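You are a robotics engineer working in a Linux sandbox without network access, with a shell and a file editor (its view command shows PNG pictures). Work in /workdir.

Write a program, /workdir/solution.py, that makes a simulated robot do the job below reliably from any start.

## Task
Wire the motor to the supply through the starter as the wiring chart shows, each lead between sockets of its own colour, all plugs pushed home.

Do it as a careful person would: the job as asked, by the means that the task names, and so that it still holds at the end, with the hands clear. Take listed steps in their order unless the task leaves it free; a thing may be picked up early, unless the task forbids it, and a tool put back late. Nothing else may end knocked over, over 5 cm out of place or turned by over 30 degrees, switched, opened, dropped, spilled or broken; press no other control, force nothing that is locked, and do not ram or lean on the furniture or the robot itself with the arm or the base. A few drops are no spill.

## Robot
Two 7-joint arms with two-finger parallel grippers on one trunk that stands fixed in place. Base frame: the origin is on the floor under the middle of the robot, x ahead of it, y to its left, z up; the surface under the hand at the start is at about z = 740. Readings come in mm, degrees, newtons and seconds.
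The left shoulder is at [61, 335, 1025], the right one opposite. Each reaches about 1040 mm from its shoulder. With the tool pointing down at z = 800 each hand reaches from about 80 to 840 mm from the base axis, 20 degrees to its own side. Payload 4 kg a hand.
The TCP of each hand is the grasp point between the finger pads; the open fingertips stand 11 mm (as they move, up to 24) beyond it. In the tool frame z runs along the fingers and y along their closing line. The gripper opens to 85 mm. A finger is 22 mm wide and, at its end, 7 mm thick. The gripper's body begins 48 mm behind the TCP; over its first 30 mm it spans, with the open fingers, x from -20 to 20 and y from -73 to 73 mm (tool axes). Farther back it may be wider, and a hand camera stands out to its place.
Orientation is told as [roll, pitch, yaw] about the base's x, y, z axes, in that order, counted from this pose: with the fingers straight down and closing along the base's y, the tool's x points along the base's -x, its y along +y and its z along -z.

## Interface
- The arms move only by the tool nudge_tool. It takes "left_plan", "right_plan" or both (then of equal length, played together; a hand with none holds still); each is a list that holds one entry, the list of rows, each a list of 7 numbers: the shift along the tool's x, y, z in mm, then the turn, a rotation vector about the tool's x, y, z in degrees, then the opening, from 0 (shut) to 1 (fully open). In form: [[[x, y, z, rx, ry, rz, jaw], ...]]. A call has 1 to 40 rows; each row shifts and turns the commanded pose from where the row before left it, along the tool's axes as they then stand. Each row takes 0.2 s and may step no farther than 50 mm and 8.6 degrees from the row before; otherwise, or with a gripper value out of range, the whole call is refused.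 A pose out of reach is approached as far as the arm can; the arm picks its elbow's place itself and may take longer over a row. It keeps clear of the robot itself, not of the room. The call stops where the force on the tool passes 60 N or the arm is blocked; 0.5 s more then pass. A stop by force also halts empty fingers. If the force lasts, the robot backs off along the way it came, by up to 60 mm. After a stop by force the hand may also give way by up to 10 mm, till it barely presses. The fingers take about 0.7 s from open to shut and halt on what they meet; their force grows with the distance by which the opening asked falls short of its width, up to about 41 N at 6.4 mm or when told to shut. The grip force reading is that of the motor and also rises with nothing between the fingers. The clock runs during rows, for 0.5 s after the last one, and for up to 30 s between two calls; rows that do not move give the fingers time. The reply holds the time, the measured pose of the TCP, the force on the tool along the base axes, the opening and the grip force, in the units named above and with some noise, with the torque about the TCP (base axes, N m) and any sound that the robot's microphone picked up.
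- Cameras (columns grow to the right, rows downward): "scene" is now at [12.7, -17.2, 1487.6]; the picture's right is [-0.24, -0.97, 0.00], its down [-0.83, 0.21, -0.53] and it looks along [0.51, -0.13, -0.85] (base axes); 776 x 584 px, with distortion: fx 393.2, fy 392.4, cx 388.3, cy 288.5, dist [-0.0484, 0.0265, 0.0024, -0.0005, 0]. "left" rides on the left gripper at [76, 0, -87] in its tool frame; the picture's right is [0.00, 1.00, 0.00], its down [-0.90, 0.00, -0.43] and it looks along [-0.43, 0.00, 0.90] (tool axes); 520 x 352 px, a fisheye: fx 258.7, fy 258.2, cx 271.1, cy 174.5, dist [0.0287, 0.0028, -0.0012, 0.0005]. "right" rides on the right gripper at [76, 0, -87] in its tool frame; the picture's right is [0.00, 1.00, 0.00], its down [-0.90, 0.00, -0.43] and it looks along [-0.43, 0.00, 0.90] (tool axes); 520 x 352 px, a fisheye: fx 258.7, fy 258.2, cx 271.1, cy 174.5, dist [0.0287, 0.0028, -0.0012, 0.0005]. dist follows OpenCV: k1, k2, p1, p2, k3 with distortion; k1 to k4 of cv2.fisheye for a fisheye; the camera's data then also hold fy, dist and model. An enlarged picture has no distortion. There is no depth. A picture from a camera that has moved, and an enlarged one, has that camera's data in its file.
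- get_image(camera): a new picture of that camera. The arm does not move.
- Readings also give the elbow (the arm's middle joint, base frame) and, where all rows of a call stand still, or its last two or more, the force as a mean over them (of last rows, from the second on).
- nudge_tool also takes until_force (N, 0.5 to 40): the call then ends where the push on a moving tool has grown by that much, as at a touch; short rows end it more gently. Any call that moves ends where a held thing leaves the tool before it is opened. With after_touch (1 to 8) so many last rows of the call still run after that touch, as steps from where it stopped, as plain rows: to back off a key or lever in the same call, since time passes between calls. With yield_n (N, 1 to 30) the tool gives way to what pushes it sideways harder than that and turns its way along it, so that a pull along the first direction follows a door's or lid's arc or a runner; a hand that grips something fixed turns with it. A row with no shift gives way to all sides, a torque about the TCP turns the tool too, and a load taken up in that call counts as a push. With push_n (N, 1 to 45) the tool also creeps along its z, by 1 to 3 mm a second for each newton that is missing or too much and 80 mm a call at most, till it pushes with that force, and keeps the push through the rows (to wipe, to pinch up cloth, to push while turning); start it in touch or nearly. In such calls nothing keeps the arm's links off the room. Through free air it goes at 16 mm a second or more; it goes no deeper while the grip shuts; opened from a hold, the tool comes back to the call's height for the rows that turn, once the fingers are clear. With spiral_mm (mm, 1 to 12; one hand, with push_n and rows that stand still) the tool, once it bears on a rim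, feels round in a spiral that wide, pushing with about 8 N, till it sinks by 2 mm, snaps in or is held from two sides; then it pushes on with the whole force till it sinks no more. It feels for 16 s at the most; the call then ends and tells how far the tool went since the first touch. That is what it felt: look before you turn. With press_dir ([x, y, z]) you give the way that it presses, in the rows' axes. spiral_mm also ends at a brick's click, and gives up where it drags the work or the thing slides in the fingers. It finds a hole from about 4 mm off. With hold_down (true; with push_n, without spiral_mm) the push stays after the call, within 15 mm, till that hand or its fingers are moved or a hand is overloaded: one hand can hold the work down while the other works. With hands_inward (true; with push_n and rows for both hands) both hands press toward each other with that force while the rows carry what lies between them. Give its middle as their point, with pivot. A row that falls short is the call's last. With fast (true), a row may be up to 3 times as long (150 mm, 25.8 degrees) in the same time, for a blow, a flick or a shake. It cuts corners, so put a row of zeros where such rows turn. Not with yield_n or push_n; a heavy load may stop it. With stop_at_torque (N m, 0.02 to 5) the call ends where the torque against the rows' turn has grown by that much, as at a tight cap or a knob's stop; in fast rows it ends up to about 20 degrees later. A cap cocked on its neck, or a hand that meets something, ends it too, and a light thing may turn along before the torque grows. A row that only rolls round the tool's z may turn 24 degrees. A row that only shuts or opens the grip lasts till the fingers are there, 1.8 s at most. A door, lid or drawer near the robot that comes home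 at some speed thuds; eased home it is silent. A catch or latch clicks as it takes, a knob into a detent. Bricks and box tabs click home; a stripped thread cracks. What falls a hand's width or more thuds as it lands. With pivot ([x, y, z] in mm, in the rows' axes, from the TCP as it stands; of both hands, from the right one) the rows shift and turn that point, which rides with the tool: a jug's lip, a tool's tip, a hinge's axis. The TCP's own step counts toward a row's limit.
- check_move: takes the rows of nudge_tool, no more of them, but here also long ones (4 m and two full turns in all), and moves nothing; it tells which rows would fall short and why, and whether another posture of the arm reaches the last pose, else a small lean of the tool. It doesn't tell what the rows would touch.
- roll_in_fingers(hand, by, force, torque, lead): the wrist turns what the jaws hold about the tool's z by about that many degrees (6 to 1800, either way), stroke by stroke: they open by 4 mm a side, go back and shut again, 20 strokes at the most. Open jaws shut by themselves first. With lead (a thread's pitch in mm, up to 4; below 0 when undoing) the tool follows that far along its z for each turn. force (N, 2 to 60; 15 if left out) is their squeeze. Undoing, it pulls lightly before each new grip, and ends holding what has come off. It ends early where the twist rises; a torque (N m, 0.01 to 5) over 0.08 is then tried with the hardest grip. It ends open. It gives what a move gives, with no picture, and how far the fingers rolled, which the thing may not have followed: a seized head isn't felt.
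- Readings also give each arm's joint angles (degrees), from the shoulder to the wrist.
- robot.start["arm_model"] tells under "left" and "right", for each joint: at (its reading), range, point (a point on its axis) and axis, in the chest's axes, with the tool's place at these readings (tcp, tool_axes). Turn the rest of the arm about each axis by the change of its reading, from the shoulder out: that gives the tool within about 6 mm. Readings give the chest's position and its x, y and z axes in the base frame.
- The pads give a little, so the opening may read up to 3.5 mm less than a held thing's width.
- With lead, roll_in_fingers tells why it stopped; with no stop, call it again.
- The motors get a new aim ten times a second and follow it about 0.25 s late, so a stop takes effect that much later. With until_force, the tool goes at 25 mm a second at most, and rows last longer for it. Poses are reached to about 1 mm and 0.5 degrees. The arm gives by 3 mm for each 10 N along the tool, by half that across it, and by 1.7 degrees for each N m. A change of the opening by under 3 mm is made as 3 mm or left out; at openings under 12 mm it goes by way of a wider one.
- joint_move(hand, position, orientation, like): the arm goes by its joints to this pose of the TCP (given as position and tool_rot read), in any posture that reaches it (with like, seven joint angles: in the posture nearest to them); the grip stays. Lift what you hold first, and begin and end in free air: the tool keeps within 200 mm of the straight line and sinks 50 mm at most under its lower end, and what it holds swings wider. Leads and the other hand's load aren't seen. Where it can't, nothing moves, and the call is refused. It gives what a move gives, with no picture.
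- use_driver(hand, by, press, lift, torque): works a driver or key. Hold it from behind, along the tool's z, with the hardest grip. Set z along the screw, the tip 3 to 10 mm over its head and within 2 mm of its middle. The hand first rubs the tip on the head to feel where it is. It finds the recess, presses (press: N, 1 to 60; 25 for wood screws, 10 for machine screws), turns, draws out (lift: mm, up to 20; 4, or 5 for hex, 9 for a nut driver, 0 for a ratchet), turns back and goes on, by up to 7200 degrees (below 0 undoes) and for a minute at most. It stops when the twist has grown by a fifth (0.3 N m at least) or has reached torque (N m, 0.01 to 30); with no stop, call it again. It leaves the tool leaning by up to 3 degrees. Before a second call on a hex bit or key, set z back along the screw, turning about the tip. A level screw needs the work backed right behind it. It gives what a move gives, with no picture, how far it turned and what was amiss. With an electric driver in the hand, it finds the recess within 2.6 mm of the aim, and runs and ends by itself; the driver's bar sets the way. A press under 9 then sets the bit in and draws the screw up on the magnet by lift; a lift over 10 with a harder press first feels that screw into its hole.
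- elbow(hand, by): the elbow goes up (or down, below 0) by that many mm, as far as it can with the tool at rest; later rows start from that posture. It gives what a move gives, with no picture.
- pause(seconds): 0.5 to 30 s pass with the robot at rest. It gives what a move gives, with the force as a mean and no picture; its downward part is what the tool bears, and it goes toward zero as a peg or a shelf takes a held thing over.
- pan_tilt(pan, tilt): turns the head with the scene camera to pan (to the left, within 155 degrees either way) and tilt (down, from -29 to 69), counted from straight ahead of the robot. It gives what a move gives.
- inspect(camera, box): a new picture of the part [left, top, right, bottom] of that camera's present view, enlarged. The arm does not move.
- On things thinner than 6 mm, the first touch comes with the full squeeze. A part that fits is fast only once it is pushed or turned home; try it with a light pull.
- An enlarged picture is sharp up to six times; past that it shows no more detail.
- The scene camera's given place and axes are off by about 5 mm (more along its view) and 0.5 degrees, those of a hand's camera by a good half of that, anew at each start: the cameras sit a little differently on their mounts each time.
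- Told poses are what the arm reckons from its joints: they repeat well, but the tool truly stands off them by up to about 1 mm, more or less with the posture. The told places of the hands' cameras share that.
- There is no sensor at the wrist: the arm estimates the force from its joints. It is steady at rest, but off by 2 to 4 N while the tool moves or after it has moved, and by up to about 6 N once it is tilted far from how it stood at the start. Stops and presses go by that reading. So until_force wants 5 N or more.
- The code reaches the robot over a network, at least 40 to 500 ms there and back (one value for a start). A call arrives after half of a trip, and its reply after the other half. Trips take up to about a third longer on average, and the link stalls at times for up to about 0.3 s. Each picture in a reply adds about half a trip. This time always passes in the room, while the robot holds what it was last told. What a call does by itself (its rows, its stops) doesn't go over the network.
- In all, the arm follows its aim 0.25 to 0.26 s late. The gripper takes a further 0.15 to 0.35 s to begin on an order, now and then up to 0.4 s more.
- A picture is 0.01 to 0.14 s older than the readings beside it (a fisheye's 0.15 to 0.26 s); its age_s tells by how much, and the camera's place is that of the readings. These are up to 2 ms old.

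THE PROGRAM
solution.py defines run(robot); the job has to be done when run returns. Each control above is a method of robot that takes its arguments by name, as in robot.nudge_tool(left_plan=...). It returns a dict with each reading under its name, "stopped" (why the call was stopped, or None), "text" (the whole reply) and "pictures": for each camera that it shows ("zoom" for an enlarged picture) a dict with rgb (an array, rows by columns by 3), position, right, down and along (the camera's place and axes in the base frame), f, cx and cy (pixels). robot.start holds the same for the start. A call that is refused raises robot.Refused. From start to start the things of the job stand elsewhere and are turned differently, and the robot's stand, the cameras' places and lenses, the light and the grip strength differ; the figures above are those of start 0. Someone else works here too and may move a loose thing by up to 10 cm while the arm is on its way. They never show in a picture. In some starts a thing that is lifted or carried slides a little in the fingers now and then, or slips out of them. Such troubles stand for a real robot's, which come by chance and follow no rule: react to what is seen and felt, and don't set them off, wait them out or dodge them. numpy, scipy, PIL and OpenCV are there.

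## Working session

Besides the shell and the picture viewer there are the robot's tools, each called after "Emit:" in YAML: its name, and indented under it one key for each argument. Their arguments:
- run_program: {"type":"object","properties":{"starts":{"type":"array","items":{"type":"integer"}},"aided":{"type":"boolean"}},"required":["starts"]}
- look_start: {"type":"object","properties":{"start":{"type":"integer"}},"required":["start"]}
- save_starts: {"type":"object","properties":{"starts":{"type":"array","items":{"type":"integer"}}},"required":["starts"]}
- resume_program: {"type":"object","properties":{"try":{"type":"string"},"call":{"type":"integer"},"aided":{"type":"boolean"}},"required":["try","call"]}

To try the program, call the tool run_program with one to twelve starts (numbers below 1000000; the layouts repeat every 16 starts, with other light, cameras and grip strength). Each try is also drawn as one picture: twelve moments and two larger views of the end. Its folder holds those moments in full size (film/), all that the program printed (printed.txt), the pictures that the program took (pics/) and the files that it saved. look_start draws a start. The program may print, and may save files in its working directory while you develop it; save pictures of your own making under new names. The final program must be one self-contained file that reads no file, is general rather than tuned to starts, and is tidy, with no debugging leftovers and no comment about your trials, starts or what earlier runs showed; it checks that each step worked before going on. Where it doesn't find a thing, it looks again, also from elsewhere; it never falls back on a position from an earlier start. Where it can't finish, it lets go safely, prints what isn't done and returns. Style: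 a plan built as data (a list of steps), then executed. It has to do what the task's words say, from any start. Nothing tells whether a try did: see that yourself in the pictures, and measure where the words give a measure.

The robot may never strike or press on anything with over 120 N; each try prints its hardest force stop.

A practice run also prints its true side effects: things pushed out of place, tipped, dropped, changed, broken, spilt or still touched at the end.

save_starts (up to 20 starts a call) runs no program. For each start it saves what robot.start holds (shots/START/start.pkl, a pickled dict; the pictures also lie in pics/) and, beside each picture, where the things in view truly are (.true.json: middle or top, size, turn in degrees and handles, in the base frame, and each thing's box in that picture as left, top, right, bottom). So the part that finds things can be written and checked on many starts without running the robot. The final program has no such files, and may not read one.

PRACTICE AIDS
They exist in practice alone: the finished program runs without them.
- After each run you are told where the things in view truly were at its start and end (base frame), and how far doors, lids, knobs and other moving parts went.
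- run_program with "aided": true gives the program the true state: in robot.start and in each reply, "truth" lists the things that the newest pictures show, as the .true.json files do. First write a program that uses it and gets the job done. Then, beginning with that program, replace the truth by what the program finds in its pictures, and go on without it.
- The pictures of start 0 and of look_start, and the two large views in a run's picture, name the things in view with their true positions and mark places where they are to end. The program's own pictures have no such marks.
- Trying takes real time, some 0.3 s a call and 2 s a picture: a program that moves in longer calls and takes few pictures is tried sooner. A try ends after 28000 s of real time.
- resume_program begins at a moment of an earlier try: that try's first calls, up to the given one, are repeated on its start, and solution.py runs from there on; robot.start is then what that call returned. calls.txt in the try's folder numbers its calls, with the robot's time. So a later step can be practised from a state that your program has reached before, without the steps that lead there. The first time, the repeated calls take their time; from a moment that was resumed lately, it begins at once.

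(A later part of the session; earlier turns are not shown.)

```bash
cd /workdir && cat src/p2.py
```

```text
# ------------------------------------------------------------------ plugs

@dataclass
class Plug:
    """A plug that lies on the table."""
    colour: str
    middle: np.ndarray
    yaw: float
    likeness: float

    def at(self, along):
        return self.middle + along * heading(self.yaw)


def plug_probes():
    """Points that tell a plug: (along, across, weight), with weights above 0 inside it."""
    probes = []
    for stations, offsets, weight in (
            ((6, 0, -6, -12, -18, -23), (-4.8, 0, 4.8), 0.5), ((15, 19, 23), (-2, 2), 0.3),
            ((-31, -38, -44), (0,), 0.2), ((3, -4, -11, -18), (-9.5, 9.5), -0.3),
            ((19, 23), (-6.5, 6.5), -0.15), ((-36, -42), (-4.8, 4.8), -0.15), ((33, 37), (-1.5, 1.5), -0.25)):
        share = weight / len(stations) / len(offsets)
        probes += [(along, across, share) for along in stations for across in offsets]
    return np.array(probes).T


PROBES = plug_probes()


def likeness(view, tint, poses):
    """How much a tint looks like a lying plug (1 at best) at each of the poses (x, y, yaw)."""
    along, across, weights = PROBES
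    scores = []
    for part in np.array_split(poses, len(poses) // 8000 + 1):
        middles, axes = np.c_[part[:, :2], np.full(len(part), PLUG_RADIUS)], heading(part[:, 2])
        sides = unit(np.cross(axes, middles - view.position))
        points = middles[:, None] + along[:, None] * axes[:, None] + across[:, None] * sides[:, None]
        scores.append(view.sample(tint, points) @ weights)
    return np.concatenate(scores)


def match_plug(view, tint, colour, poses):
    """The best plug at or near the given poses, either way round."""
    best, matches = poses[likeness(view, tint, poses).argmax()], []
    for pose in (best, best + [*(-16 * heading(best[2])[:2]), 180]):
        for step in (1.2, 0.4):
            poses = pose + step * grid(range(-3, 4), range(-3, 4), range(-6, 7, 2)).reshape(-1, 3)
            scores = likeness(view, tint, poses)
            pose = np.average(poses, axis=0, weights=np.exp((scores - scores.max()) * 200))
        matches.append(Plug(colour, np.array([*pose[:2], PLUG_RADIUS]), wrap(pose[2]), float(scores.max())))
    return max(matches, key=lambda plug: plug.likeness)


def outline(view, points, shape):
    """A mask of the convex solid with these corners."""
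    mask = np.zeros(shape[:2], np.uint8)
    hull = cv2.convexHull(np.round(view.project(points).reshape(-1, 2) * 16).astype(np.int32))
    return cv2.fillConvexPoly(mask, hull, 1, shift=4) > 0


def plug_pieces(middle, axis, margin=0.0):
    """The rims of each piece of a plug."""
    side = unit(np.cross(axis, Z + 0.01 * Y))
    circle = heading(np.arange(0, 360, 15))[:, :2] @ [side, np.cross(axis, side)]
    return [np.concatenate([middle + along * axis + (radius + margin) * circle for along, radius in rims])
            for rims in PLUG_SHAPE]


BOXES = ((-1, 135, -640, 28, 100), (60, 400, -720, -480, 190))  # (x, x, y, y, top): the boxes, the motor
MAP_X, MAP_Y = np.arange(260, -400, -1.0), np.arange(360, -1000, -1.0)


class Survey:
    """A map of the table at a millimetre a pixel, with the loose plugs on it."""

    def __init__(self, views):
        points = grid(MAP_X, MAP_Y, [0])[:, :, 0]
        total, weights = 1e-3, 1e-3
        for view in views:
            weight = cv2.distanceTransform(np.uint8(view.shows(points, 2)), cv2.DIST_L1, 3).clip(0, 500) ** 2
            patch = view.sample(view.rgb, points).astype(np.float32)
            front = (weight > 0) & (points[..., 0] > -260) & (points[..., 0] < -40) & (abs(points[..., 1] + 320) < 560)
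            total, weights = total + weight[..., None] * patch / white_of(patch[front]), weights + weight
        self.rgb = total / weights[..., None]
        x, y, height = views[0].position
        self.view = View({'rgb': self.rgb, 'position': (x, y, height), 'right': -Y, 'down': -X, 'along': -Z,
                          'f': height, 'cx': MAP_Y[0] - y, 'cy': MAP_X[0] - x})
        self.points, self.seen = points, weights > 0.5
        self.near, self.right, self.left = self.edges()
        self.table = (points[..., 0] > self.near) & (points[..., 1] > self.right) & (points[..., 1] < self.left)
        self.hidden = np.zeros_like(self.table)
        for x0, x1, y0, y1, top in BOXES:
            self.hidden |= outline(self.view, grid([x0, x1], [y0, y1], [0, top]), self.rgb.shape)
        self.hidden |= (points[..., 0] > 100) & (points[..., 1] < 60) & (points[..., 1] > -720)
        self.tints = tints(evened(self.rgb, 31))
        self.filled = {name for name in SOCKETS if self.has_plug(name)}
        for tint in self.tints.values():
            tint[self.hidden | (points[..., 1] > self.left)] = 0
        self.tints['black'][~self.table] = 0
        self.plugs = [plug for colour in COLOURS for plug in self.find_plugs(colour)]
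        self.taken = sum(self.tints.values()) > 0.5
        self.busy = np.float32(self.taken | self.hidden | ~self.table)
        for plug in self.plugs:
            self.busy[outline(self.view, plug_pieces(plug.middle, heading(plug.yaw), 6)[1], self.busy.shape)] = 2

    def edges(self):
        """Where the table ends: the x of its near edge, the y of its right and left edges."""
        def drop(profile, places):
            return float(places[4:][np.argmax(np.append(abs(profile[:-7] - profile[7:]) > 0.06, True))])
        light = self.rgb.min(-1) * self.seen
        across = np.percentile(light[MAP_X < -200][:, abs(MAP_Y + 320) < 450], 70, axis=1)
        along = np.percentile(light[abs(MAP_X + 70) < 220], 88, axis=0)
        return (drop(across, MAP_X[MAP_X < -200]), drop(along[MAP_Y < -760], MAP_Y[MAP_Y < -760]),
                drop(along[MAP_Y > 100][::-1], MAP_Y[MAP_Y > 100][::-1]))

    def has_plug(self, name):
        """Whether a plug of the right colour stands out of a socket."""
        side = unit(np.cross(X, seat(name) - self.view.position))
        body = seat(name) + grid(range(-24, -9, 2), [-3, 0, 3]) @ [X, side]
        share = self.view.sample(self.tints[SOCKETS[name][1]], body).mean()
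        self.shares = {**getattr(self, 'shares', {}), name: round(float(share), 2)} #dev
        return share > 0.75

    def find_plugs(self, colour):
        tint = self.tints[colour].copy()
        for name in self.filled:
            for piece in plug_pieces(seat(name), X, 3):
                tint[outline(self.view, piece, tint.shape)] = 0
        thick = (cv2.blur(tint, (11, 11)) > 0.62) & self.table
        places = self.view.onto(self.points[::2, ::2][thick[::2, ::2]], Z, PLUG_RADIUS)[:, :2]
        yaws = np.arange(0, 360, 7.5)
        poses = np.c_[np.repeat(places, len(yaws), 0), np.tile(yaws, len(places))]
        if not len(poses):
            return []
        scores, plugs = likeness(self.view, tint, poses), []
        while scores.max() > 0.5:
            plug = match_plug(self.view, tint, colour, poses[[scores.argmax()]])
            scores[scores.argmax()] = 0
            if plug.likeness > 0.7 and all(np.linalg.norm(plug.at(-8) - p.at(-8)) > 11 for p in plugs):
                plugs.append(plug)
            offset = (poses[:, :2] - 8 * heading(poses[:, 2])[:, :2] - plug.at(-8)[:2]) @ turn(Z, plug.yaw)[:2, :2]
            scores[(abs(offset) < (30, 9)).all(1)] = 0
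        return plugs

    def others(self, plug):
        """A map of all that lies on the table but this plug."""
        taken = np.float32(self.taken)
        for piece in plug_pieces(plug.middle, heading(plug.yaw), 2):
            taken[outline(self.view, piece, taken.shape)] = 0
        return taken

    def joined(self, plug, name):
        """Whether a cable of a plug's colour is seen to run from it to a socket."""
        own = np.uint8(self.tints[plug.colour] > 0.35)
        crossings = self.taken & cv2.dilate(own, np.ones((21, 21)))
        labels = cv2.connectedComponents(cv2.dilate(own | crossings, np.ones((5, 5))))[1]
        here, there = self.view.sample(np.float32(labels), [[plug.middle, seat(name) - 40 * X]])[0]
        return here == there

    def crowding(self, middle, yaw, length, width):
        """The share of an oblong, of this half length and half width, that is not bare table."""
        oblong = grid(np.arange(-length, length, 2), np.arange(-width, width, 2), [0])[:, :, 0]
        return float(self.view.sample(self.busy, middle * [1, 1, 0] + oblong @ turn(Z, yaw).T).mean())


def fit_plug(view, tint, ignore, middle, axis, pitch_spread):
    """The middle and axis of a plug near the given ones, and the share of it that is not of its colour.

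    The plug may have slid along its axis or tipped, but not left it: one view cannot tell that apart.
    """
    DUMP(view, tint, ignore, middle, axis, pitch_spread) #dev
    up = np.cross(axis, Y)
    cable = middle + grid([-24, -60], [-2.8, 2.8]) @ [axis, Y]
    valid = np.float32(~ignore & ~outline(view, cable, tint.shape))
    gain = valid * (1 - 2 * tint)
    spread = np.array([4, 1.5, pitch_spread, 1])  # along, across, pitch, yaw

    def placed(x):
        along, across, pitch, yaw = np.clip(x, -4, 4) * spread
        return middle + along * axis + across * Y, turn(up, yaw) @ turn(Y, pitch) @ axis

    def drawn(x):
        image = np.zeros(tint.shape, np.uint8)
        for piece in plug_pieces(*placed(x)):
            hull = cv2.convexHull(np.round(view.project(piece) * 16).astype(np.int32))
            cv2.fillConvexPoly(image, hull, 255, cv2.LINE_AA, shift=4)
        return np.float32(image) / 255

    def misfit(x):
        return float((drawn(x) * gain).sum()) + 25 * np.log1p(x ** 2).sum()

    x = min(grid(np.arange(-3, 2.1, 0.5), [0], range(-4, 5), [0]).reshape(-1, 4), key=misfit)
    for size in (0.5, 0.2):
        x = minimize(misfit, x, method='Nelder-Mead', options={
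            'initial_simplex': np.r_[[x], x + size * np.eye(4)], 'xatol': 0.01, 'fatol': 0.5, 'maxfev': 300}).x
    image = drawn(x) * valid
    NOTE('  fit', x * spread) #dev
    DRAWN(view.rgb, image, ignore) #dev
    return *placed(x), float(1 - (image * tint).sum() / max(image.sum(), 1))
```

```bash
cd /workdir && cat src/p3.py
```

```text
# ------------------------------------------------------------------ arms

DOWN = np.diag([-1.0, 1.0, -1.0])
REST_JOINTS = [-78, 30, -92, 90, 40, 76, 145]
WRIST_LENGTH = 310.0


def tool_axes(attitude):
    """The tool's axes for (yaw, lean, roll): lean tips the fingers ahead, roll to the left."""
    yaw, lean, roll = attitude
    return turn(Z, yaw) @ turn(X, roll) @ turn(Y, -lean) @ DOWN


class Arm:
    """One arm with its gripper and camera, moved through poses (place, attitude) in the bench frame."""

    def __init__(self, robot, side):
        self.robot, self.side, self.sign = robot, side, SIDES[side]
        self.bench, self.fix = BASE, np.zeros(6)
        self.reply, self.attitude = robot.start, np.zeros(3)
        self.jaw, self.resting, self.snapped = 1.0, False, False
        self.held = None  # middle and axis of the plug between the fingers, in the tool frame
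        self.aim = self.tool
        self.lens = View(robot.start['pictures'][side], self.tool)

    def reading(self, name):
        return np.array(self.reply[f'{self.side}_{name}'], float)

    @property
    def tool(self):
        """The measured tool frame."""
        axes = Rotation.from_euler('xyz', self.reading('tool_rot'), degrees=True).as_matrix() @ DOWN
        return Frame(self.bench.inward(self.reading('position')), self.bench.axes.T @ axes)

    @property
    def force(self):
        return self.reading('force') @ self.bench.axes

    @property
    def holding(self):
        """Whether the fingers are shut on a plug's body."""
        return 11.5 < self.reading('width') < 15.5 and self.jaw == 0

    @property
    def tip(self):
        """Where the tip of the held plug is."""
        return self.tool.outward(self.held[0] + PLUG_TIP * self.held[1])

    @property
    def shoulder(self):
        return self.bench.inward([61, 335 * self.sign, 1025])

    def resync(self):
        """Takes the measured pose for the commanded one."""
        self.aim = self.tool

    def bearing(self, place):
        """The yaw from the shoulder to a place."""
        x, y, _ = place - self.shoulder
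        return float(np.degrees(np.arctan2(y, x)))

    def crossing(self, place):
        """The strain of a place so far across that the other hand, at rest, is near."""
        return max(0, -170 - self.sign * self.bench.outward(place)[1]) / 3

    def strain(self, place, attitude):
        """How near a pose is to the ends of the arm's range: 0 at ease, above 10 hardly in reach."""
        stretch = np.linalg.norm(place - WRIST_LENGTH * tool_axes(attitude)[:, 2] - self.shoulder)
        twist = self.sign * (attitude[0] - self.bearing(place))
        return max(0, abs(stretch - 495) - 185) / 4 + max(0, abs(twist - 110) - 125) / 5 + self.crossing(place)

    def eased(self, place, yaw, lean):
        """The pose at a place, as near to this lean and to no roll as the arm is at ease in."""
        options = [(yaw, lean + more, roll) for more in range(-15, 46, 5) for roll in range(-30, 31, 10)]
        return place, min(options, key=lambda a: abs(a[1] - lean) + 1.5 * abs(a[2]) + 12 * self.strain(place, a))

    def rows(self, poses, step, swing=6.5, gently=False):
        """Rows that lead straight through poses, and the frame and attitude that they end in."""
        at, attitude = self.aim, self.attitude
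        rows = []
        for place, goal in poses:
            start, goal = at.origin, np.asarray(goal, float)
            count = max(np.linalg.norm(place - start) / step, np.linalg.norm(goal - attitude) / swing + 0.3)
            count = max(int(1.6 * count) + 1, 12) if gently else int(count) + 1
            shares = np.arange(1, count + 1) / count
            for share in (1 - np.cos(np.pi * shares)) / 2 if gently else shares:
                point, axes = start + share * (place - start), tool_axes(attitude + share * (goal - attitude))
                spin = Rotation.from_matrix(at.axes.T @ axes).as_rotvec(degrees=True)
                spin *= min(1, 1.3 * swing / max(np.linalg.norm(spin), 1e-9))
                rows.append([*map(float, at.inward(point)), *map(float, spin), float(self.jaw)])
                at = Frame(point, at.axes @ turn(spin, 1))
            attitude = goal
        return rows, (at, attitude)

    def can_reach(self, poses):
        """Whether the arm can go through these poses from where it is."""
        try:
            reply = self.robot.check_move(**{f'{self.side}_plan': [self.rows(poses, 300, 45)[0]]})
        except self.robot.Refused:
            NOTE('  check refused') #dev
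            return False
        NOTE('  check', self.side, len(self.rows(poses, 300, 45)[0]), reply['text'][:260]) #dev
        return 'every row is in reach' in reply['text']

    def play(self, rows, **options):
        """Runs rows; returns why they were stopped, or None."""
        self.resting = False
        for part in np.array_split(rows, (len(rows) + 39) // 40):
            self.reply = self.robot.nudge_tool(**{f'{self.side}_plan': [part.tolist()]}, **options)
            self.snapped |= 'snap' in self.reply['text']
            if self.reply['stopped']:
                self.resync()
                return self.reply['stopped']
        return None

    def go(self, *poses, step=45, gently=False, **options):
        """Moves through poses; returns why it was stopped, or None."""
        rows, (self.aim, self.attitude) = self.rows(poses, step, gently=gently)
        stopped = self.play(rows, **options)
        LOG(self, 'go', len(rows), stopped) #dev
        return stopped

    def move(self, *poses, **options):
        """Moves through free air, and checks that it arrived with what it holds."""
        stopped = self.go(*poses, **options)
        if self.held and not self.holding:
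            raise Trouble('the plug slipped out of the fingers')
        if stopped or np.linalg.norm(self.tool.origin - self.aim.origin) > 8:
            self.resync()
            raise Trouble(f'the {self.side} hand did not arrive ({stopped or "out of reach"})')

    def shifted(self, shift):
        """The commanded pose, moved aside."""
        return self.aim.origin + shift, self.attitude

    def press(self, idle, travel):
        """Pushes toward the panels, ever harder, till a plug snaps in or the hand has gone so far.

        A bent arm also pushes aside, which jams a plug: the hand shifts to keep that force at its idle value.
        """
        end = self.tool.origin[0] + travel
        while not self.snapped and self.tool.origin[0] < end and self.aim.origin[0] < end + 25:
            load = self.force - idle
            if load[0] < -42 or self.go(self.shifted([2, *np.clip(0.8 * load[1:], -2.5, 2.5)]), step=2):
                break
        self.go((self.tool.origin, self.attitude), step=4)

    def wait(self):
        self.play([[0.0] * 6 + [float(self.jaw)]])

    def grip(self, opening):
        self.jaw, self.held = opening / 85, None
        self.wait()
        LOG(self, 'grip') #dev

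    def rest(self):
        """Takes the hand up and out of the head camera's view, with the elbow out."""
        if self.resting:
            return
        yaw, lean = 20 * self.sign, 20
        self.reply = self.robot.joint_move(hand=self.side, position=[480, 480 * self.sign, 1120],
                                           orientation=[0, -lean, yaw], like=REST_JOINTS)
        self.attitude, self.resting = np.array([yaw, lean, 0.0]), True
        self.resync()
        LOG(self, 'rest', self.reply['stopped']) #dev

    def picture(self, points=None):
        """A picture by the hand's camera, of all that it sees or enlarged round some points."""
        self.wait()
        self.resync()
        if points is None:
            return self.robot.get_image(camera=self.side)['pictures'][self.side]
        box = self.lens.box(self.tool.inward(points))
        return self.robot.inspect(camera=self.side, box=box)['pictures']['zoom']


# ------------------------------------------------------------------ grasps

FINGER_REACH, HOVER = 23.0, 90.0
GRIPPER = (  # sections along the tool: (z, half its x, half its y when shut, what a mm of opening adds to that)
    (23, 11, 9, 0.5), (10, 11, 11, 0.5), (0, 12, 15, 0.5), (-10, 13, 23, 0.45), (-20, 14, 32, 0.4),
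    (-42, 20, 60, 0.15), (-60, 20, 62, 0.15), (-75, 20, 63, 0.1), (-100, 42, 62, 0))


def grasp_pose(point, yaw, lean):
    """The pose in which the fingertips end just under a plug's body, on both sides of a point of its axis."""
    attitude = np.array([yaw, lean, 0.0])
    fingers = tool_axes(attitude)[:, 2]
    height = FINGER_REACH * np.cos(np.radians(lean)) + 11 * abs(np.sin(np.radians(lean))) - PLUG_RADIUS
    return point + fingers * height / fingers[2], attitude


def pointing(held, tip, yaw=0):
    """The pose that holds a plug level, with its tip at a place."""
    middle, axis = held
    attitude = np.array([yaw, np.degrees(np.arctan2(axis[2], -axis[0])), 0])
    return tip - tool_axes(attitude) @ (middle + PLUG_TIP * axis), attitude


def room(pose, opening, filled=()):
    """How far the gripper stays, level, from the boxes and from the plugs in the filled sockets."""
    place, attitude = pose
    hull = [grid([-x, 0, x], np.linspace(-1, 1, 11) * (y + more * opening), [z]) for z, x, y, more in GRIPPER]
    points = place + np.reshape(hull, (-1, 3)) @ tool_axes(attitude).T
    solids = [*BOXES, *[(-58, 0, nominal(name)[1] - 7, nominal(name)[1] + 7, 53) for name in filled]]
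    gaps = [np.hypot(np.maximum(abs(points[:, 0] - (x0 + x1) / 2) - (x1 - x0) / 2, 0),
                     np.maximum(abs(points[:, 1] - (y0 + y1) / 2) - (y1 - y0) / 2, 0))[points[:, 2] < top + 8]
            for x0, x1, y0, y1, top in solids]
    return np.concatenate(gaps).min()


def pluggable(held):
    """Whether a plug that is held so goes home before the gripper meets the panel."""
    return room(pointing(held, nominal('A1') + PLUG_HOME * X), 0) > 0


@dataclass
class Grasp:
    """A way to take a plug: where along it, how far turned from it, and with what lean."""
    arm: Arm
    plug: Plug
    along: float = -11
    twist: float = 0
    lean: float = 15
    cost: float = 0

    @property
    def opening(self):
        return 25 + 0.45 * abs(self.twist)

    @property
    def pose(self):
        point = self.plug.at(self.along)
        easiest = self.arm.bearing(point) + 110 * self.arm.sign
        return grasp_pose(point, easiest + wrap(self.plug.yaw + self.twist - easiest), self.lean)

    @property
    def held(self):
        """How the plug will sit in the fingers."""
        place, attitude = self.pose
        tool, axis = Frame(place, tool_axes(attitude)), heading(attitude[0])
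        return tool.inward(self.plug.at(self.along) - self.along * axis), axis @ tool.axes

    @property
    def approach(self):
        place, attitude = self.pose
        return [(place + 180 * Z, attitude), (place + HOVER * Z, attitude)]

    @property
    def kind(self):
        return self.arm.side, self.along, self.twist, self.lean


def grasps(survey, plug, arms):
    """The ways to take a plug that keep clear of the boxes, with what speaks against each as its cost."""
    others, found = survey.others(plug), []
    for along, twist in grid([-11, -17, -7], [0, -14, 14, -28, 28]).reshape(-1, 2):
        half = 22.5 + 0.225 * abs(twist)
        footprint = grid(range(-14, 15), np.arange(-half, half), [-4])[:, :, 0] @ turn(Z, plug.yaw + twist).T
        crowd = survey.view.sample(others, plug.at(along) + footprint).sum()
        for arm in arms:
            for lean in (15, 5, 22, -5):
                grasp = Grasp(arm, plug, along, twist, lean)
                clear, strain = room(grasp.pose, grasp.opening, survey.filled), arm.strain(*grasp.pose)
                if clear > 2 and strain < 14:
                    grasp.cost = (crowd / 10 + abs(along + 11) / 4 + abs(twist) / 3 + abs(lean - 14) / 4
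                                  + 2 * max(0, 8 - clear) + strain)
                    found.append(grasp)
    return found


# ------------------------------------------------------------------ routes

HANG_Z, TOUCH_Z, STAND_OFF = 450.0, 395.0, 40.0


def hanging(arm, point, height=HANG_Z):
    """The pose in which the free plug of a held lead hangs over a point of the table."""
    yaw = arm.bearing(point)
    return arm.eased(point * [1, 1, 0] + 45 * heading(yaw) + height * Z, yaw, 35)


def lifting(grasp):
    """The way up that draws a lead off the table."""
    return [hanging(grasp.arm, np.array([-140, grasp.plug.middle[1], 0]))]


def plugging(held, name):
    """The way from above to a socket, and into it."""
    return [pointing(held, nominal(name) + shift) for shift in (50 * Z - STAND_OFF * X, -STAND_OFF * X, 26 * X)]


def landing(arm, spot):
    """The way that sets the free plug of a hanging lead on a spot."""
    return [hanging(arm, spot), hanging(arm, spot, TOUCH_Z)]


def first_end(grasp, name, spot):
    """The way from a grasp to a socket that leaves the lead's free plug on a spot."""
    return [*lifting(grasp), *landing(grasp.arm, spot), *plugging(grasp.held, name)]


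def second_end(grasp, name):
    """The low way from a grasp to a socket."""
    return [grasp.approach[1], *plugging(grasp.held, name)]


def parking(grasp, spot, yaw, side):
    """The way that lays a lead down as a U, with the free plug on a spot and the held one beside it."""
    arm, held, berth = grasp.arm, grasp.held, Frame(spot, turn(Z, yaw))
    tip = berth.outward([PLUG_TIP, 45 * side, PLUG_RADIUS])
    return [*lifting(grasp), *landing(arm, berth.outward([20, 0, 0])),
            arm.eased(berth.outward([-70, 0, 265]), yaw, 25), arm.eased(berth.outward([-70, 25 * side, 130]), yaw, 15),
            pointing(held, tip + 40 * Z, yaw), pointing(held, tip + 3 * Z, yaw)]


def landing_spots(survey, arms, name, other):
    """Spots (cost, place) for a lead's free plug, from which it goes to the other socket."""
    side = np.sign(nominal(other)[1] - nominal(name)[1])
    spots = []
    for distance, angle in grid([210, 245, 280], range(95, 176, 8)).reshape(-1, 2):
        way = heading(side * angle)
        spot = nominal(name) * Y - 70 * X + distance * way
        lying = Plug('', spot - 25 * way + PLUG_RADIUS * Z, side * (angle - 20), 1)
        strain = min(g.arm.strain(*g.pose) + g.arm.strain(*plugging(g.held, other)[2])
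                     for g in (Grasp(arm, lying) for arm in arms))
        cost = (100 * survey.crowding(lying.middle, side * angle, 55, 45) + abs(distance - 255) / 15 + strain
                + max(0, survey.near + 110 - spot[0]) / 4 + max(0, spot[0] + 150) / 4)
        spots.append((cost, spot))
    return sorted(spots, key=lambda s: s[0])


def berths(survey, arm, goal=None):
    """Places (cost, spot, yaw, side) to lay a lead down: out of the sockets' way, or near the y of goal."""
    found = []
    for x, y, side in grid([-70, -20, 30], np.arange(survey.right + 50, survey.left - 50, 20), [-1, 1]).reshape(-1, 3):
        spot = np.array([x, y, 0])
        middle = spot + 20 * side * Y
        astray = max(0, 400 - abs(middle[1] - nominal('W')[1] / 2)) if goal is None else abs(y - goal) / 4
        for yaw in (0.4 * arm.bearing(spot), 0.8 * arm.bearing(spot)):
            strain = arm.strain(*grasp_pose(middle + PLUG_RADIUS * Z, yaw, 15))
            if astray < 60 and strain < 8:
                crowd = (2 * survey.crowding(middle, yaw, 50, 52)
                         + survey.crowding(middle - 125 * heading(yaw), yaw, 75, 45))
                found.append((100 * crowd + astray / 2 + strain + abs(x + 20) / 25, spot, yaw, side))
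    return sorted(found, key=lambda b: b[0])
```

```bash
cd /workdir && cat src/p4.py src/p5.py
```

```text
# ------------------------------------------------------------------ the work

class Wiring:
    """The robot at the bench, with what it knows of the job so far."""

    def __init__(self, robot):
        self.robot = robot
        self.arms = {side: Arm(robot, side) for side in SIDES}
        self.bench, self.head_fix = BASE, np.zeros(6)
        self.overview, self.sightings = None, {}
        self.map = None  # the newest survey
        self.laid = {}  # socket: where the other plug of its lead was set down, and the plugs that lay about before
        self.tried = []  # the grasps begun so far
        self.home = set()  # the sockets whose plugs were seen to be home

    # -------------------------------------------------------------- looking

    def rest(self):
        for arm in self.arms.values():
            arm.rest()

    def head_pictures(self):
        """Three enlarged pictures that cover the table, with both hands out of the way."""
        self.rest()
        view = View(self.overview, self.bench, self.head_fix)
        boxes = [view.box(grid([-345, 230], [y, y - 450], [0])) for y in (330, -90, -510)]
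        return [self.robot.inspect(camera='scene', box=box)['pictures']['zoom'] for box in boxes]

    def survey(self):
        self.map = Survey([View(p, self.bench, self.head_fix) for p in self.head_pictures()])
        SHOW(self.map) #dev

    def refine(self):
        self.bench, fixes = adjust(self.bench, self.sightings)
        self.head_fix = fixes['scene']
        for side, arm in self.arms.items():
            arm.bench, arm.fix = self.bench, fixes.get(side, arm.fix)
            arm.resync()

    def find_sockets(self):
        """Finds the row of sockets with the head camera."""
        self.rest()
        for pan, tilt in ((-5, 55), (-20, 50), (12, 50), (-5, 40)):
            self.robot.pan_tilt(pan=pan, tilt=tilt)
            self.overview = self.robot.get_image(camera='scene')['pictures']['scene']
            self.bench = find_row(View(self.overview)) or BASE
            if self.bench is not BASE:
                self.sightings['scene'] = [sight_rings(p, self.bench, self.head_fix, 2000) for p in self.head_pictures()]
                if sum(len(places) for _, places, _ in self.sightings['scene']) >= 12:
                    return self.refine()
        raise Trouble('the sockets are not to be seen')

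    def calibrate(self, side):
        """Looks at the sockets from several sides to learn how a hand's camera sits."""
        arm, seen = self.arms[side], []
        for name, distance in (('N', 225), ('L2', 200)) if side == 'left' else (('2', 225), ('6', 200)):
            for yaw, lean, roll in ((0, 10, 0), (-30, 15, 0), (0, 30, 8), (35, 15, 0), (0, 15, -25)):
                attitude = (yaw * arm.sign, lean, roll * arm.sign)
                sight = tool_axes(attitude) @ (arm.lens.position + distance * arm.lens.axes[2])
                arm.go((nominal(name) - sight, attitude))
                seen.append(sight_rings(arm.picture(), self.bench, arm.fix, 330))
            if sum(len(places) >= 3 for _, places, _ in seen) >= 4:
                break
        else:
            raise Trouble(f'the {side} camera does not see the sockets')
        self.sightings[side] = seen
        arm.rest()
        self.refine()
        NOTE('calib', side, [len(s[1]) for s in seen], self.bench.origin, self.bench.axes[1, 0] * 57.3, arm.fix, self.head_fix) #dev

    def sight(self, arm, name):
        """Measures, just before a socket, how the plug sits in the fingers; returns the socket's mouth."""
        colour, (middle, axis) = SOCKETS[name][1], arm.held
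        picture = arm.picture([arm.tool.outward(middle - 42 * axis), *(nominal(name) + grid([0], [-18, 18], [18])[0, :, 0])])
        view = View(picture, Frame(self.bench.outward(arm.tool.origin), self.bench.axes @ arm.tool.axes), arm.fix)
        tint = tints(view.rgb / white_of(view.rgb))[colour]
        ignore = outline(view, arm.tool.inward(nominal(name) + grid([0], [-11, 11], [-10.5, 30])), tint.shape)
        for sign in (-1, 1):
            ignore |= outline(view, grid([-11, 11], [5.8 * sign, 45 * sign], [-50, FINGER_REACH]), tint.shape)
        *held, mismatch = fit_plug(view, tint, ignore, middle, axis, 5)
        ring = find_ring(View(picture, self.bench, arm.fix), nominal(name), colour, 5)
        NOTE('  sight', name, mismatch, None if ring is None else ring - nominal(name)) #dev
        if mismatch > 0.25 or pointing(held, 0)[1][1] > 30 or not pluggable(held):
            raise Trouble(f'the {colour} plug has slid in the fingers')
        arm.held = held
        return nominal(name) if ring is None else ring

    def gap(self, arm, name):
        """How far the plug in a socket is from home, seen from above; None if there is no plug."""
        arm.move((seat(name) + [-20, 0, 80], (0, 10, 0)))
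        view = View(arm.picture(seat(name) + grid([-55, 20], [-20, 20], [0])), self.bench, arm.fix)
        tint = tints(view.rgb / white_of(view.rgb))[SOCKETS[name][1]]
        ignore = outline(view, nominal(name) + grid([-3, 8], [-16, 16], [-11, 40]), tint.shape)
        middle, _, mismatch = fit_plug(view, tint, ignore, seat(name), X, 0.3)
        gap = (seat(name) - middle)[0]
        NOTE('  gap', name, seat(name) - middle, mismatch) #dev
        return gap if mismatch < 0.25 and -4 < gap < 15 else None

    # -------------------------------------------------------------- taking and laying

    def choose(self, options):
        """The cheapest of the options (cost, grasp, onward route, its arguments) that its arm can follow."""
        def weight(option):
            cost, grasp = option[:2]
            failed = [g for g in self.tried if np.linalg.norm(g.plug.middle - grasp.plug.middle) < 14]
            return cost + sum(30 if g.kind == grasp.kind else 8 for g in failed)

        checked = set()
        for cost, grasp, route, *rest in sorted(options, key=weight):
            kind = (grasp.arm.side, id(grasp.plug), grasp.lean, np.sign(grasp.twist), str(rest))
            if kind not in checked and len(checked) < 40:
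                checked.add(kind)
                if grasp.arm.can_reach([*grasp.approach, grasp.pose, *route(grasp, *rest)]):
                    NOTE('chosen', cost, rest) #dev
                    self.tried.append(grasp)
                    return grasp, *rest
        return None

    def pick(self, grasp):
        """Takes a plug up from the table."""
        arm, plug = grasp.arm, grasp.plug
        NOTE('pick', arm.side, plug.colour, plug.middle, plug.yaw, grasp.along, grasp.twist, grasp.lean, grasp.cost) #dev
        arm.jaw = grasp.opening / 85
        arm.move(*grasp.approach)
        view = View(arm.picture(plug.middle + grid([-55, 55], [-55, 55], [0])), self.bench, arm.fix)
        tint = tints(evened(view.rgb, 91))[plug.colour]
        nearby = grid(range(-10, 11), range(-10, 11), range(-12, 13, 4)).reshape(-1, 3)
        grasp.plug = match_plug(view, tint, plug.colour, nearby + [*plug.middle[:2], plug.yaw])
        NOTE('  seen', grasp.plug.middle - plug.middle, wrap(grasp.plug.yaw - plug.yaw), grasp.plug.likeness) #dev
        if grasp.plug.likeness < 0.65 or abs(wrap(grasp.plug.yaw - plug.yaw)) > 30:
            raise Trouble(f'the {plug.colour} plug is not where it was seen')
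        if room(grasp.pose, grasp.opening, self.map.filled) < 0.5:
            raise Trouble(f'there is no room for the fingers at the {plug.colour} plug')
        self.clasp(grasp)
        arm.move(arm.shifted(50 * Z), step=20)

    @staticmethod
    def clasp(grasp):
        """Brings the open fingers down on both sides of a plug and shuts them."""
        arm, (place, attitude), (middle, axis) = grasp.arm, grasp.pose, grasp.held
        attitude[0] = arm.attitude[0] + wrap(attitude[0] - arm.attitude[0])
        arm.move((place + 55 * Z, attitude))
        arm.go((place, attitude), step=5, until_force=14)
        if arm.tool.origin[2] > place[2] + 5:
            raise Trouble('something is in the way of the fingers')
        arm.grip(0)
        if not arm.holding:
            raise Trouble(f'the {grasp.plug.colour} plug was missed')
        arm.held = middle + (arm.aim.origin - arm.tool.origin)[2] * arm.tool.axes[2], axis

    @staticmethod
    def release(arm):
        """Opens the fingers a little and draws them up and away."""
        arm.grip(24)
        arm.resync()
        arm.move(arm.shifted(-45 * arm.tool.axes[:, 2]), step=15)

    def set_down(self, arm, near):
        """Lays the held plug on a bare spot of the table before the sockets."""
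        spots = grid(range(-230, -110, 20), near[1] + np.arange(-60, 61, 20), [0]).reshape(-1, 3)
        spot = min(spots, key=lambda s: self.map.crowding(s, 0, 35, 28) + np.linalg.norm(s - near) / 2000)
        place, attitude = grasp_pose(spot + PLUG_RADIUS * Z, 0, 12)
        arm.go((place + 80 * Z, attitude), step=25)
        arm.go((place + 3 * Z, attitude), step=5, until_force=8)

    def let_go(self):
        """Lays down what is held, and takes both hands up."""
        for arm in self.arms.values():
            if not arm.resting:
                arm.resync()
                if arm.holding:
                    arm.go(arm.shifted(-np.clip(arm.aim.origin[0] + 75, 0, 40) * X), step=8)
                    arm.go(arm.shifted(max(0, 110 - arm.aim.origin[2]) * Z), step=20)
                    self.set_down(arm, arm.aim.origin * Y - 150 * X)
                arm.grip(26)
                arm.go(arm.shifted(max(0, 170 - arm.aim.origin[2]) * Z), step=25)

    # -------------------------------------------------------------- plugging

    def insert(self, arm, name):
        """Feels the held plug into a socket, pushes it home and lets go."""
        arm.move(plugging(arm.held, name)[0], step=30)
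        for _ in range(4):
            arm.move(plugging(arm.held, name)[1], step=10)
            mouth = self.sight(arm, name)
            arm.move(pointing(arm.held, mouth - 15 * X), pointing(arm.held, mouth - 4 * X), step=12)
            idle, arm.snapped = arm.force, False
            arm.go(pointing(arm.held, mouth + 13 * X), step=1, until_force=11)
            touch = arm.tip[0]
            NOTE('  felt', arm.tip - mouth) #dev
            if touch < 7.5:
                arm.play([[0.0] * 7] * 2, push_n=10, spiral_mm=6, press_dir=arm.tool.axes[0].tolist())
                arm.resync()
                LOG(arm, 'spiral'); NOTE('  spiralled', arm.tip - mouth) #dev
            if arm.snapped or arm.tip[0] > 7.5:
                arm.press(idle, PLUG_HOME + 3.5 - arm.tip[0])
                NOTE('  pushed', arm.tip - mouth) #dev
                self.release(arm)
                return self.settle(arm, name, arm.snapped)
            # The tip met the panel: that tells how far along the line of sight it is.
            ray, (middle, axis) = arm.tip - arm.tool.outward(arm.lens.position), arm.held
            arm.held = middle - ray * touch / ray[0] @ arm.tool.axes, axis
        raise Trouble(f'the plug does not find socket {name}')

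    def settle(self, arm, name, snapped):
        """Checks that the plug in a socket is home, and else presses it in from behind."""
        self.home.discard(name)
        for _ in range(4):
            gap = self.gap(arm, name)
            if gap is None:
                raise Trouble(f'no plug is seen in socket {name}')
            if gap < (2 if snapped else 0.5):
                return self.home.add(name)
            place, attitude = grasp_pose(seat(name) - (gap + 43) * X, 0, 5)
            arm.grip(22)
            arm.move((place + 50 * Z, attitude), (place, attitude), step=15)
            arm.grip(8.5)
            idle, arm.snapped = arm.force, False
            arm.go(arm.shifted(14 * X), step=1, until_force=8)
            arm.press(idle, gap + 5)
            NOTE('  pressed', arm.tool.origin - place) #dev
            snapped = snapped or arm.snapped
            self.release(arm)
        raise Trouble(f'the plug in socket {name} does not go home')

    def plug_hanging(self, grasp, name, spot):
        """Lifts a lead by its held plug, sets the free plug on a spot and puts the held one in a socket."""
        self.laid[name] = spot, self.map.plugs
        for pose in (*lifting(grasp), *landing(grasp.arm, spot)):
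            grasp.arm.move(pose, gently=True)
        self.insert(grasp.arm, name)

    def start_lead(self, ends, plugs):
        """Plugs in one end of the lead of one of these plugs, at best of one that lies before its sockets."""
        options, middle = [], sum(nominal(name)[1] for name in ends) / 2
        ways = [grasp for plug in plugs for grasp in grasps(self.map, plug, self.arms.values()) if pluggable(grasp.held)]
        for name, other in (ends, ends[::-1]):
            spots = landing_spots(self.map, self.arms.values(), name, other)[:2]
            for grasp in ways:
                strain = grasp.arm.strain(*plugging(grasp.held, name)[2])
                options += [(grasp.cost + cost + strain + abs(grasp.plug.middle[1] - middle) / 15, grasp, first_end, name, spot)
                            for cost, spot in spots if max(strain, grasp.arm.crossing(spot)) < 12]
        choice = self.choose(options)
        if choice:
            self.pick(choice[0])
            self.plug_hanging(*choice)
        return bool(choice)

    def finish_lead(self, name, other):
        """Plugs in the free end of the lead that is in the other socket."""
        spot, before = self.laid.get(other, (nominal(other), []))

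        def doubt(plug):
            unmoved = any(np.linalg.norm(plug.middle - old.middle) < 8 for old in before)
            NOTE('  doubt', plug.middle, np.linalg.norm(plug.middle - spot), unmoved, self.map.joined(plug, other)) #dev
            return np.linalg.norm(plug.middle - spot) + 200 * unmoved + 200 * (not self.map.joined(plug, other))

        plugs = sorted((p for p in self.map.plugs if p.colour == SOCKETS[name][1] and doubt(p) < 400
                        and np.linalg.norm(p.at(-PLUG_TIP) - seat(other)) < 400), key=doubt)
        ways = grasps(self.map, plugs[0], self.arms.values()) if plugs else []
        choice = self.choose([(g.cost + g.arm.strain(*plugging(g.held, name)[2]), g, second_end, name)
                              for g in ways if pluggable(g.held)])
        if choice:
            self.pick(choice[0])
            self.insert(choice[0].arm, name)
        return bool(choice)

    def restart_lead(self, name, other):
        """Draws the plug out of a socket again, to set down its lead's free end anew."""
        plug = Plug(SOCKETS[name][1], seat(name), 0, 1)
        spots = landing_spots(self.map, self.arms.values(), name, other)[:6]
        last = self.laid.get(name, [plug.middle])[0]
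        choice = self.choose([(cost + 3 * g.arm.strain(*g.pose) - np.linalg.norm(spot - last) / 8, g, first_end, name, spot)
                              for g in (Grasp(arm, plug, -14) for arm in self.arms.values())
                              for cost, spot in spots if g.arm.crossing(spot) < 12])
        if not choice:
            raise Trouble(f'the plug in socket {name} is out of reach')
        arm = choice[0].arm
        arm.grip(24)
        arm.move(*choice[0].approach)
        self.clasp(choice[0])
        arm.move(arm.shifted(-STAND_OFF * X), step=4)
        self.plug_hanging(*choice)

    def park(self, plugs, goal=None):
        """Lays the lead of one of these plugs down elsewhere."""
        options = []
        for arm in self.arms.values() if plugs else ():
            places = berths(self.map, arm, goal)[:12:3]
            options += [(grasp.cost + cost + abs(plug.middle[1] - berth[0][1]) / 50, grasp, parking, *berth)
                        for plug in plugs for grasp in grasps(self.map, plug, [arm]) for cost, *berth in places]
        choice = self.choose(options)
        if choice:
            arm = choice[0].arm
            self.pick(choice[0])
            *high, middle, low, over, down = parking(*choice)
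            for pose in high:
                arm.move(pose, gently=True)
            arm.move(middle, low, over, step=25)
            arm.go(down, step=5, until_force=10)
            self.release(arm)
        return bool(choice)

    # -------------------------------------------------------------- the steps of the plan

    def connect(self, *ends):
        """Joins two sockets with a lead, after taking away the leads that it would cover."""
        colour = SOCKETS[ends[0]][1]
        left, right = (nominal(name)[1] for name in ends)
        relay = np.clip((left + right) / 2, *(self.bench.inward([500, y, 0])[1] for y in (-100, 100)))
        for attempt in range(14):
            filled, empty = [n for n in ends if n in self.map.filled], [n for n in ends if n not in self.map.filled]
            NOTE('CONNECT', ends, empty) #dev
            if not empty:
                return
            wanted = [p for p in self.map.plugs if p.colour == colour]
            covered = [p for p in self.map.plugs if p.colour != colour and attempt < 7
                       and right - 30 < p.middle[1] < left + 30 and p.middle[0] < 0]
            try:
                if filled:
                    if not self.finish_lead(*empty, *filled):
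                        self.restart_lead(*filled, *empty)
                elif not (self.park(covered) or self.start_lead(ends, wanted) or self.park(wanted, relay)):
                    raise Trouble(f'no {colour} lead is seen that can be taken')
            except Trouble as trouble:
                print(f'{ends[0]} to {ends[1]}: {trouble}; looking again')
                NOTE('TROUBLE', trouble) #dev
                self.let_go()
            self.survey()
        if not self.map.filled.issuperset(ends):
            raise Trouble(f'{ends[0]} and {ends[1]} could not be joined')

    def check(self, name):
        """Makes sure that the plug in a socket is still home."""
        arm = min(self.arms.values(), key=lambda a: a.strain(seat(name) + 60 * Z, (0, 10, 0)) + abs(a.bearing(seat(name))) / 20)
        for other in self.arms.values():
            if other is not arm:
                other.rest()
        self.settle(arm, name, name in self.home)


PLAN = [
    ('find_sockets',), ('calibrate', 'left'), ('calibrate', 'right'), ('survey',),
    *[('connect', *ends) for ends in CHART],
    *[('check', name) for name in SOCKETS],
    ('survey',),
]


def run(robot):
    wiring = Wiring(robot)
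    for step, *arguments in PLAN:
        try:
            getattr(wiring, step)(*arguments)
        except (Trouble, robot.Refused) as trouble:
            print(f'Not done: {step} {" ".join(arguments)}: {trouble}')
            NOTE('NOT DONE', step, arguments, trouble) #dev
            wiring.let_go()
            if wiring.map is None:
                return
    wiring.rest()
    missing = [name for name in SOCKETS if name not in wiring.map.filled & wiring.home]
    print(f'No plug is home in: {", ".join(missing)}' if missing else 'All eight leads are plugged in and home.')
```

```bash
cd /workdir && ls runs | tail -20 && ls runs/025_start33* | head -80 && cat dev/log.py && cat dev/e0.py dev/build.sh && tail -30 runs/025_start33*/log.txt | cut -c1-260
```

```text
020_start13
021_start13
022_start13
023_start13
024_start13
024_start20
024_start25
024_start7
025_start32
025_start33
025_start34
025_start35
025_start37
025_start38
025_start40
025_start42
025_start43
025_start44
025_start46
025_start47
001_map.jpg
002_map.jpg
003_map.jpg
004_held.jpg
005_held.jpg
006_map.jpg
007_held.jpg
008_held.jpg
009_map.jpg
010_held.jpg
011_held.jpg
012_map.jpg
013_held.jpg
014_held.jpg
015_map.jpg
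016_map.jpg
017_held.jpg
018_held.jpg
019_map.jpg
020_held.jpg
021_held.jpg
022_map.jpg
023_map.jpg
024_map.jpg
025_held.jpg
026_held.jpg
027_map.jpg
028_held.jpg
029_held.jpg
030_map.jpg
031_held.jpg
032_held.jpg
033_map.jpg
034_held.jpg
035_held.jpg
036_map.jpg
037_held.jpg
038_held.jpg
039_map.jpg
040_held.jpg
041_held.jpg
042_map.jpg
043_held.jpg
044_held.jpg
045_map.jpg
046_held.jpg
047_held.jpg
048_map.jpg
049_held.jpg
050_held.jpg
051_map.jpg
052_held.jpg
053_held.jpg
054_map.jpg
055_held.jpg
056_held.jpg
057_held.jpg
058_held.jpg
059_held.jpg
060_held.jpg
061_held.jpg
062_held.jpg
063_held.jpg
064_held.jpg
065_held.jpg
066_held.jpg
067_held.jpg
068_held.jpg
069_held.jpg
070_held.jpg
071_map.jpg
calls.txt
film
film.png
fit004.pkl
fit005.pkl
fit007.pkl
fit008.pkl
fit010.pkl
fit011.pkl


import time as _time, pickle as _pickle
np.set_printoptions(precision=1, suppress=True, linewidth=250)
_log = open('log.txt', 'w'); _n = [0]
def NOTE(*what):
    print(*[round(float(w), 2) if isinstance(w, (float, np.floating)) else w for w in what], file=_log, flush=True)
def LOG(arm, *what):
    r = arm.reply
    NOTE('  t%.1f' % r['time'], arm.side[0], *[w for w in what if w is not None], arm.tool.origin, arm.attitude, 'rot', Rotation.from_matrix(arm.tool.axes @ arm.aim.axes.T).as_rotvec(degrees=True), 'e', arm.tool.origin - arm.aim.origin, 'F', arm.force, 'w', arm.reading('width'), arm.reading('grip_force'), 'j', arm.reading('joint angles').round().astype(int), *[l for l in r['text'].split('\n') if not l.startswith(('left_','right_','time','chest','head','left joints','right joints'))])
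def SAVE(name, im):
    _n[0] += 1; cv2.imwrite('%03d_%s.jpg' % (_n[0], name), im[..., ::-1]); NOTE('saved', _n[0], name)
def SHOW(sv, scale=.6):
    im=(sv.rgb*200).clip(0,255).astype(np.uint8)
    for p in sv.plugs:
        a,b=[tuple(int(v) for v in sv.view.project(p.at(k))) for k in (30,55)]
        cv2.arrowedLine(im,a,b,(255,0,255),2,tipLength=.3)
    SAVE('map', cv2.resize(im,None,fx=scale,fy=scale,interpolation=cv2.INTER_AREA))
    NOTE('survey', {k: v for k, v in sv.shares.items() if v > .2}, len(sv.plugs), '; '.join('%s %d %d %d %.2f' % (p.colour[:3], *p.middle[:2], p.yaw, p.likeness) for p in sv.plugs))
def DRAWN(rgb, image, ignore):
    im = rgb.copy(); im[ignore] = im[ignore] * .6 + 60
    cs, _ = cv2.findContours(np.uint8(image > .5), cv2.RETR_LIST, cv2.CHAIN_APPROX_NONE)
    cv2.drawContours(im, cs, -1, (255, 0, 255), 1); SAVE('held', im)
def SNAP(w, name='snap', truth=None):
    v = View(w.overview, w.bench, w.head_fix)
    r = w.robot.inspect(camera='scene', box=v.box(grid([-345, 100], [330, -930], [0, 120])))
    SAVE(name, r['pictures']['zoom']['rgb'])
def TRUTH(w, colour):
    r = w.robot.get_image(camera='scene')
    return [(w.bench.inward(t['centre']), t['yaw'] + 90, t.get('tilt')) for t in r.get('truth') or [] if t['name'] == colour + ' plug']
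def DUMP(view, *rest):
    _pickle.dump((view.__dict__, np.float16(rest[0]), *rest[1:]), open('fit%03d.pkl' % (_n[0] + 1), 'wb'))

#!/bin/bash
cd /workdir; cat src/p*.py dev/log.py $1 > solution.py; python3 -m py_compile solution.py
  fit [1.3 0.2 0.  0. ]
saved 64 held
  gap A1 [-1.3 -0.2  0. ] 0.08
  t973.0 r go 1 [ -28.7 -395.7  125.3] [ 0. 10.  0.] rot [ 0.  -0.3  0. ] e [-0.4  0.3  0.3] F [ 2.2  0.5 -0.6] w 23.9 0.0 j [-15  56 -60  81  58  65 127]
  fit [-0.5  0.5  0.  -0.3]
saved 65 held
  gap 2 [ 0.5 -0.5  0. ] 0.02
  t974.8 r go 1 [ -27.9 -432.2  125.5] [ 0. 10.  0.] rot [-0.1 -0.2 -0.1] e [ 0.4 -0.2  0.5] F [ 1.7  0.8 -0.6] w 23.9 0.0 j [-20  56 -62  83  59  65 129]
  fit [1.2 0.2 0.  0. ]
saved 66 held
  gap 4 [-1.2 -0.2  0. ] 0.07
  t976.7 r go 1 [ -27.8 -468.4  124.4] [ 0. 10.  0.] rot [-0.   0.3  0.4] e [ 0.5 -0.4 -0.6] F [ 2.3  0.6 -0.2] w 23.9 0.0 j [-24  56 -62  84  58  65 133]
  fit [ 0.6  0.2  0.  -0.1]
saved 67 held
  gap 6 [-0.6 -0.2  0. ] 0.02
  t978.6 r go 2 [ -28.8 -540.6  124.8] [ 0. 10.  0.] rot [ 0.1 -0.2  0.1] e [-0.5 -0.6 -0.2] F [ 1.6  1.7 -0.7] w 23.9 0.1 j [-33  56 -63  85  58  63 140]
  fit [-0.8  0.7 -0.  -0.1]
saved 68 held
  gap U [ 0.8 -0.7  0. ] 0.01
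  t980.4 r go 1 [ -28.2 -576.   124.8] [ 0. 10.  0.] rot [0.3 0.2 0.1] e [ 0.1  0.  -0.2] F [1.8 0.7 0.3] w 23.9 0.1 j [-37  57 -64  84  58  64 144]
  fit [ 1.2  0.4  0.  -0.1]
saved 69 held
  gap V [-1.2 -0.4  0. ] 0.07
  t982.2 r go 1 [ -28.7 -611.4  125.4] [ 0. 10.  0.] rot [ 0.1 -0.3 -0. ] e [-0.4  0.6  0.4] F [ 1.4  1.5 -0.6] w 23.9 0.1 j [-40  57 -65  84  58  64 148]
  fit [1.1 0.4 0.  0. ]
saved 70 held
  gap W [-1.1 -0.4  0. ] 0.02
  t985.7 r rest [-183.5 -682.7  379.8] [-20.  20.   0.] rot [0. 0. 0.] e [0. 0. 0.] F [ 3.3  0.9 -1.5] w 23.9 0.0 j [-82  28 -95  91  40  75 145]
saved 71 map
survey {'L1': 1.0, 'L2': 1.0, 'L3': 1.0, 'N': 1.0, 'C': 0.75, '1': 1.0, '3': 1.0, '5': 1.0, 'A2': 1.0, 'A1': 0.88, '2': 1.0, '4': 1.0, '6': 1.0, 'U': 1.0, 'V': 1.0, 'W': 1.0} 0 
```

```bash
cd /workdir && for d in runs/025_start* runs/024_start*; do echo $d; grep '^survey' $d/log.txt | python3 -c "
import sys,re,ast
c=[];a=[];oth=[]
for l in sys.stdin:
    d=ast.literal_eval(re.search(r'\{.*?\}',l).group(0))
    c.append(d.get('C',0)); a.append(d.get('A1',0))
    oth+= [(k,v) for k,v in d.items() if k not in('C','A1') and v<.95]
print('  C',[x for x in c if x],' A1',[x for x in a if x],' other',oth)
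"; done
```

```text
runs/025_start32
  C [0.86, 0.85, 0.86]  A1 [0.98, 0.97]  other []
runs/025_start33
  C [0.76, 0.75, 0.75]  A1 [0.88, 0.88]  other []
runs/025_start34
  C [0.87, 0.88, 0.91]  A1 [0.89, 0.9]  other []
runs/025_start35
  C [0.89, 0.88, 0.89]  A1 [0.99, 0.99]  other []
runs/025_start37
  C [0.78, 0.78, 0.77]  A1 [0.87, 0.87]  other []
runs/025_start38
  C [0.83, 0.84, 0.88]  A1 [0.83, 0.83]  other []
runs/025_start40
  C [0.89, 0.9]  A1 [0.9, 0.9, 0.92]  other []
runs/025_start42
  C [0.78, 0.76, 0.76]  A1 [0.96, 0.97]  other []
runs/025_start43
  C [0.84, 0.8]  A1 [0.96, 0.95, 0.96]  other []
runs/025_start44
  C [0.89, 0.89]  A1 [0.96, 0.94, 0.96]  other []
runs/025_start46
  C [0.93, 0.94, 0.94]  A1 [0.98, 0.99]  other []
runs/025_start47
  C [0.95, 0.95, 0.94]  A1 [0.98, 0.98]  other []
runs/024_start13
  C [0.91, 0.9]  A1 [0.94, 0.95, 0.96]  other []
runs/024_start20
  C [0.87, 0.88, 0.88]  A1 [0.94, 0.94]  other []
runs/024_start25
  C [0.81, 0.81, 0.82]  A1 [0.97, 0.98]  other []
runs/024_start7
  C [0.87, 0.9, 0.88]  A1 [0.89, 0.91]  other []
```

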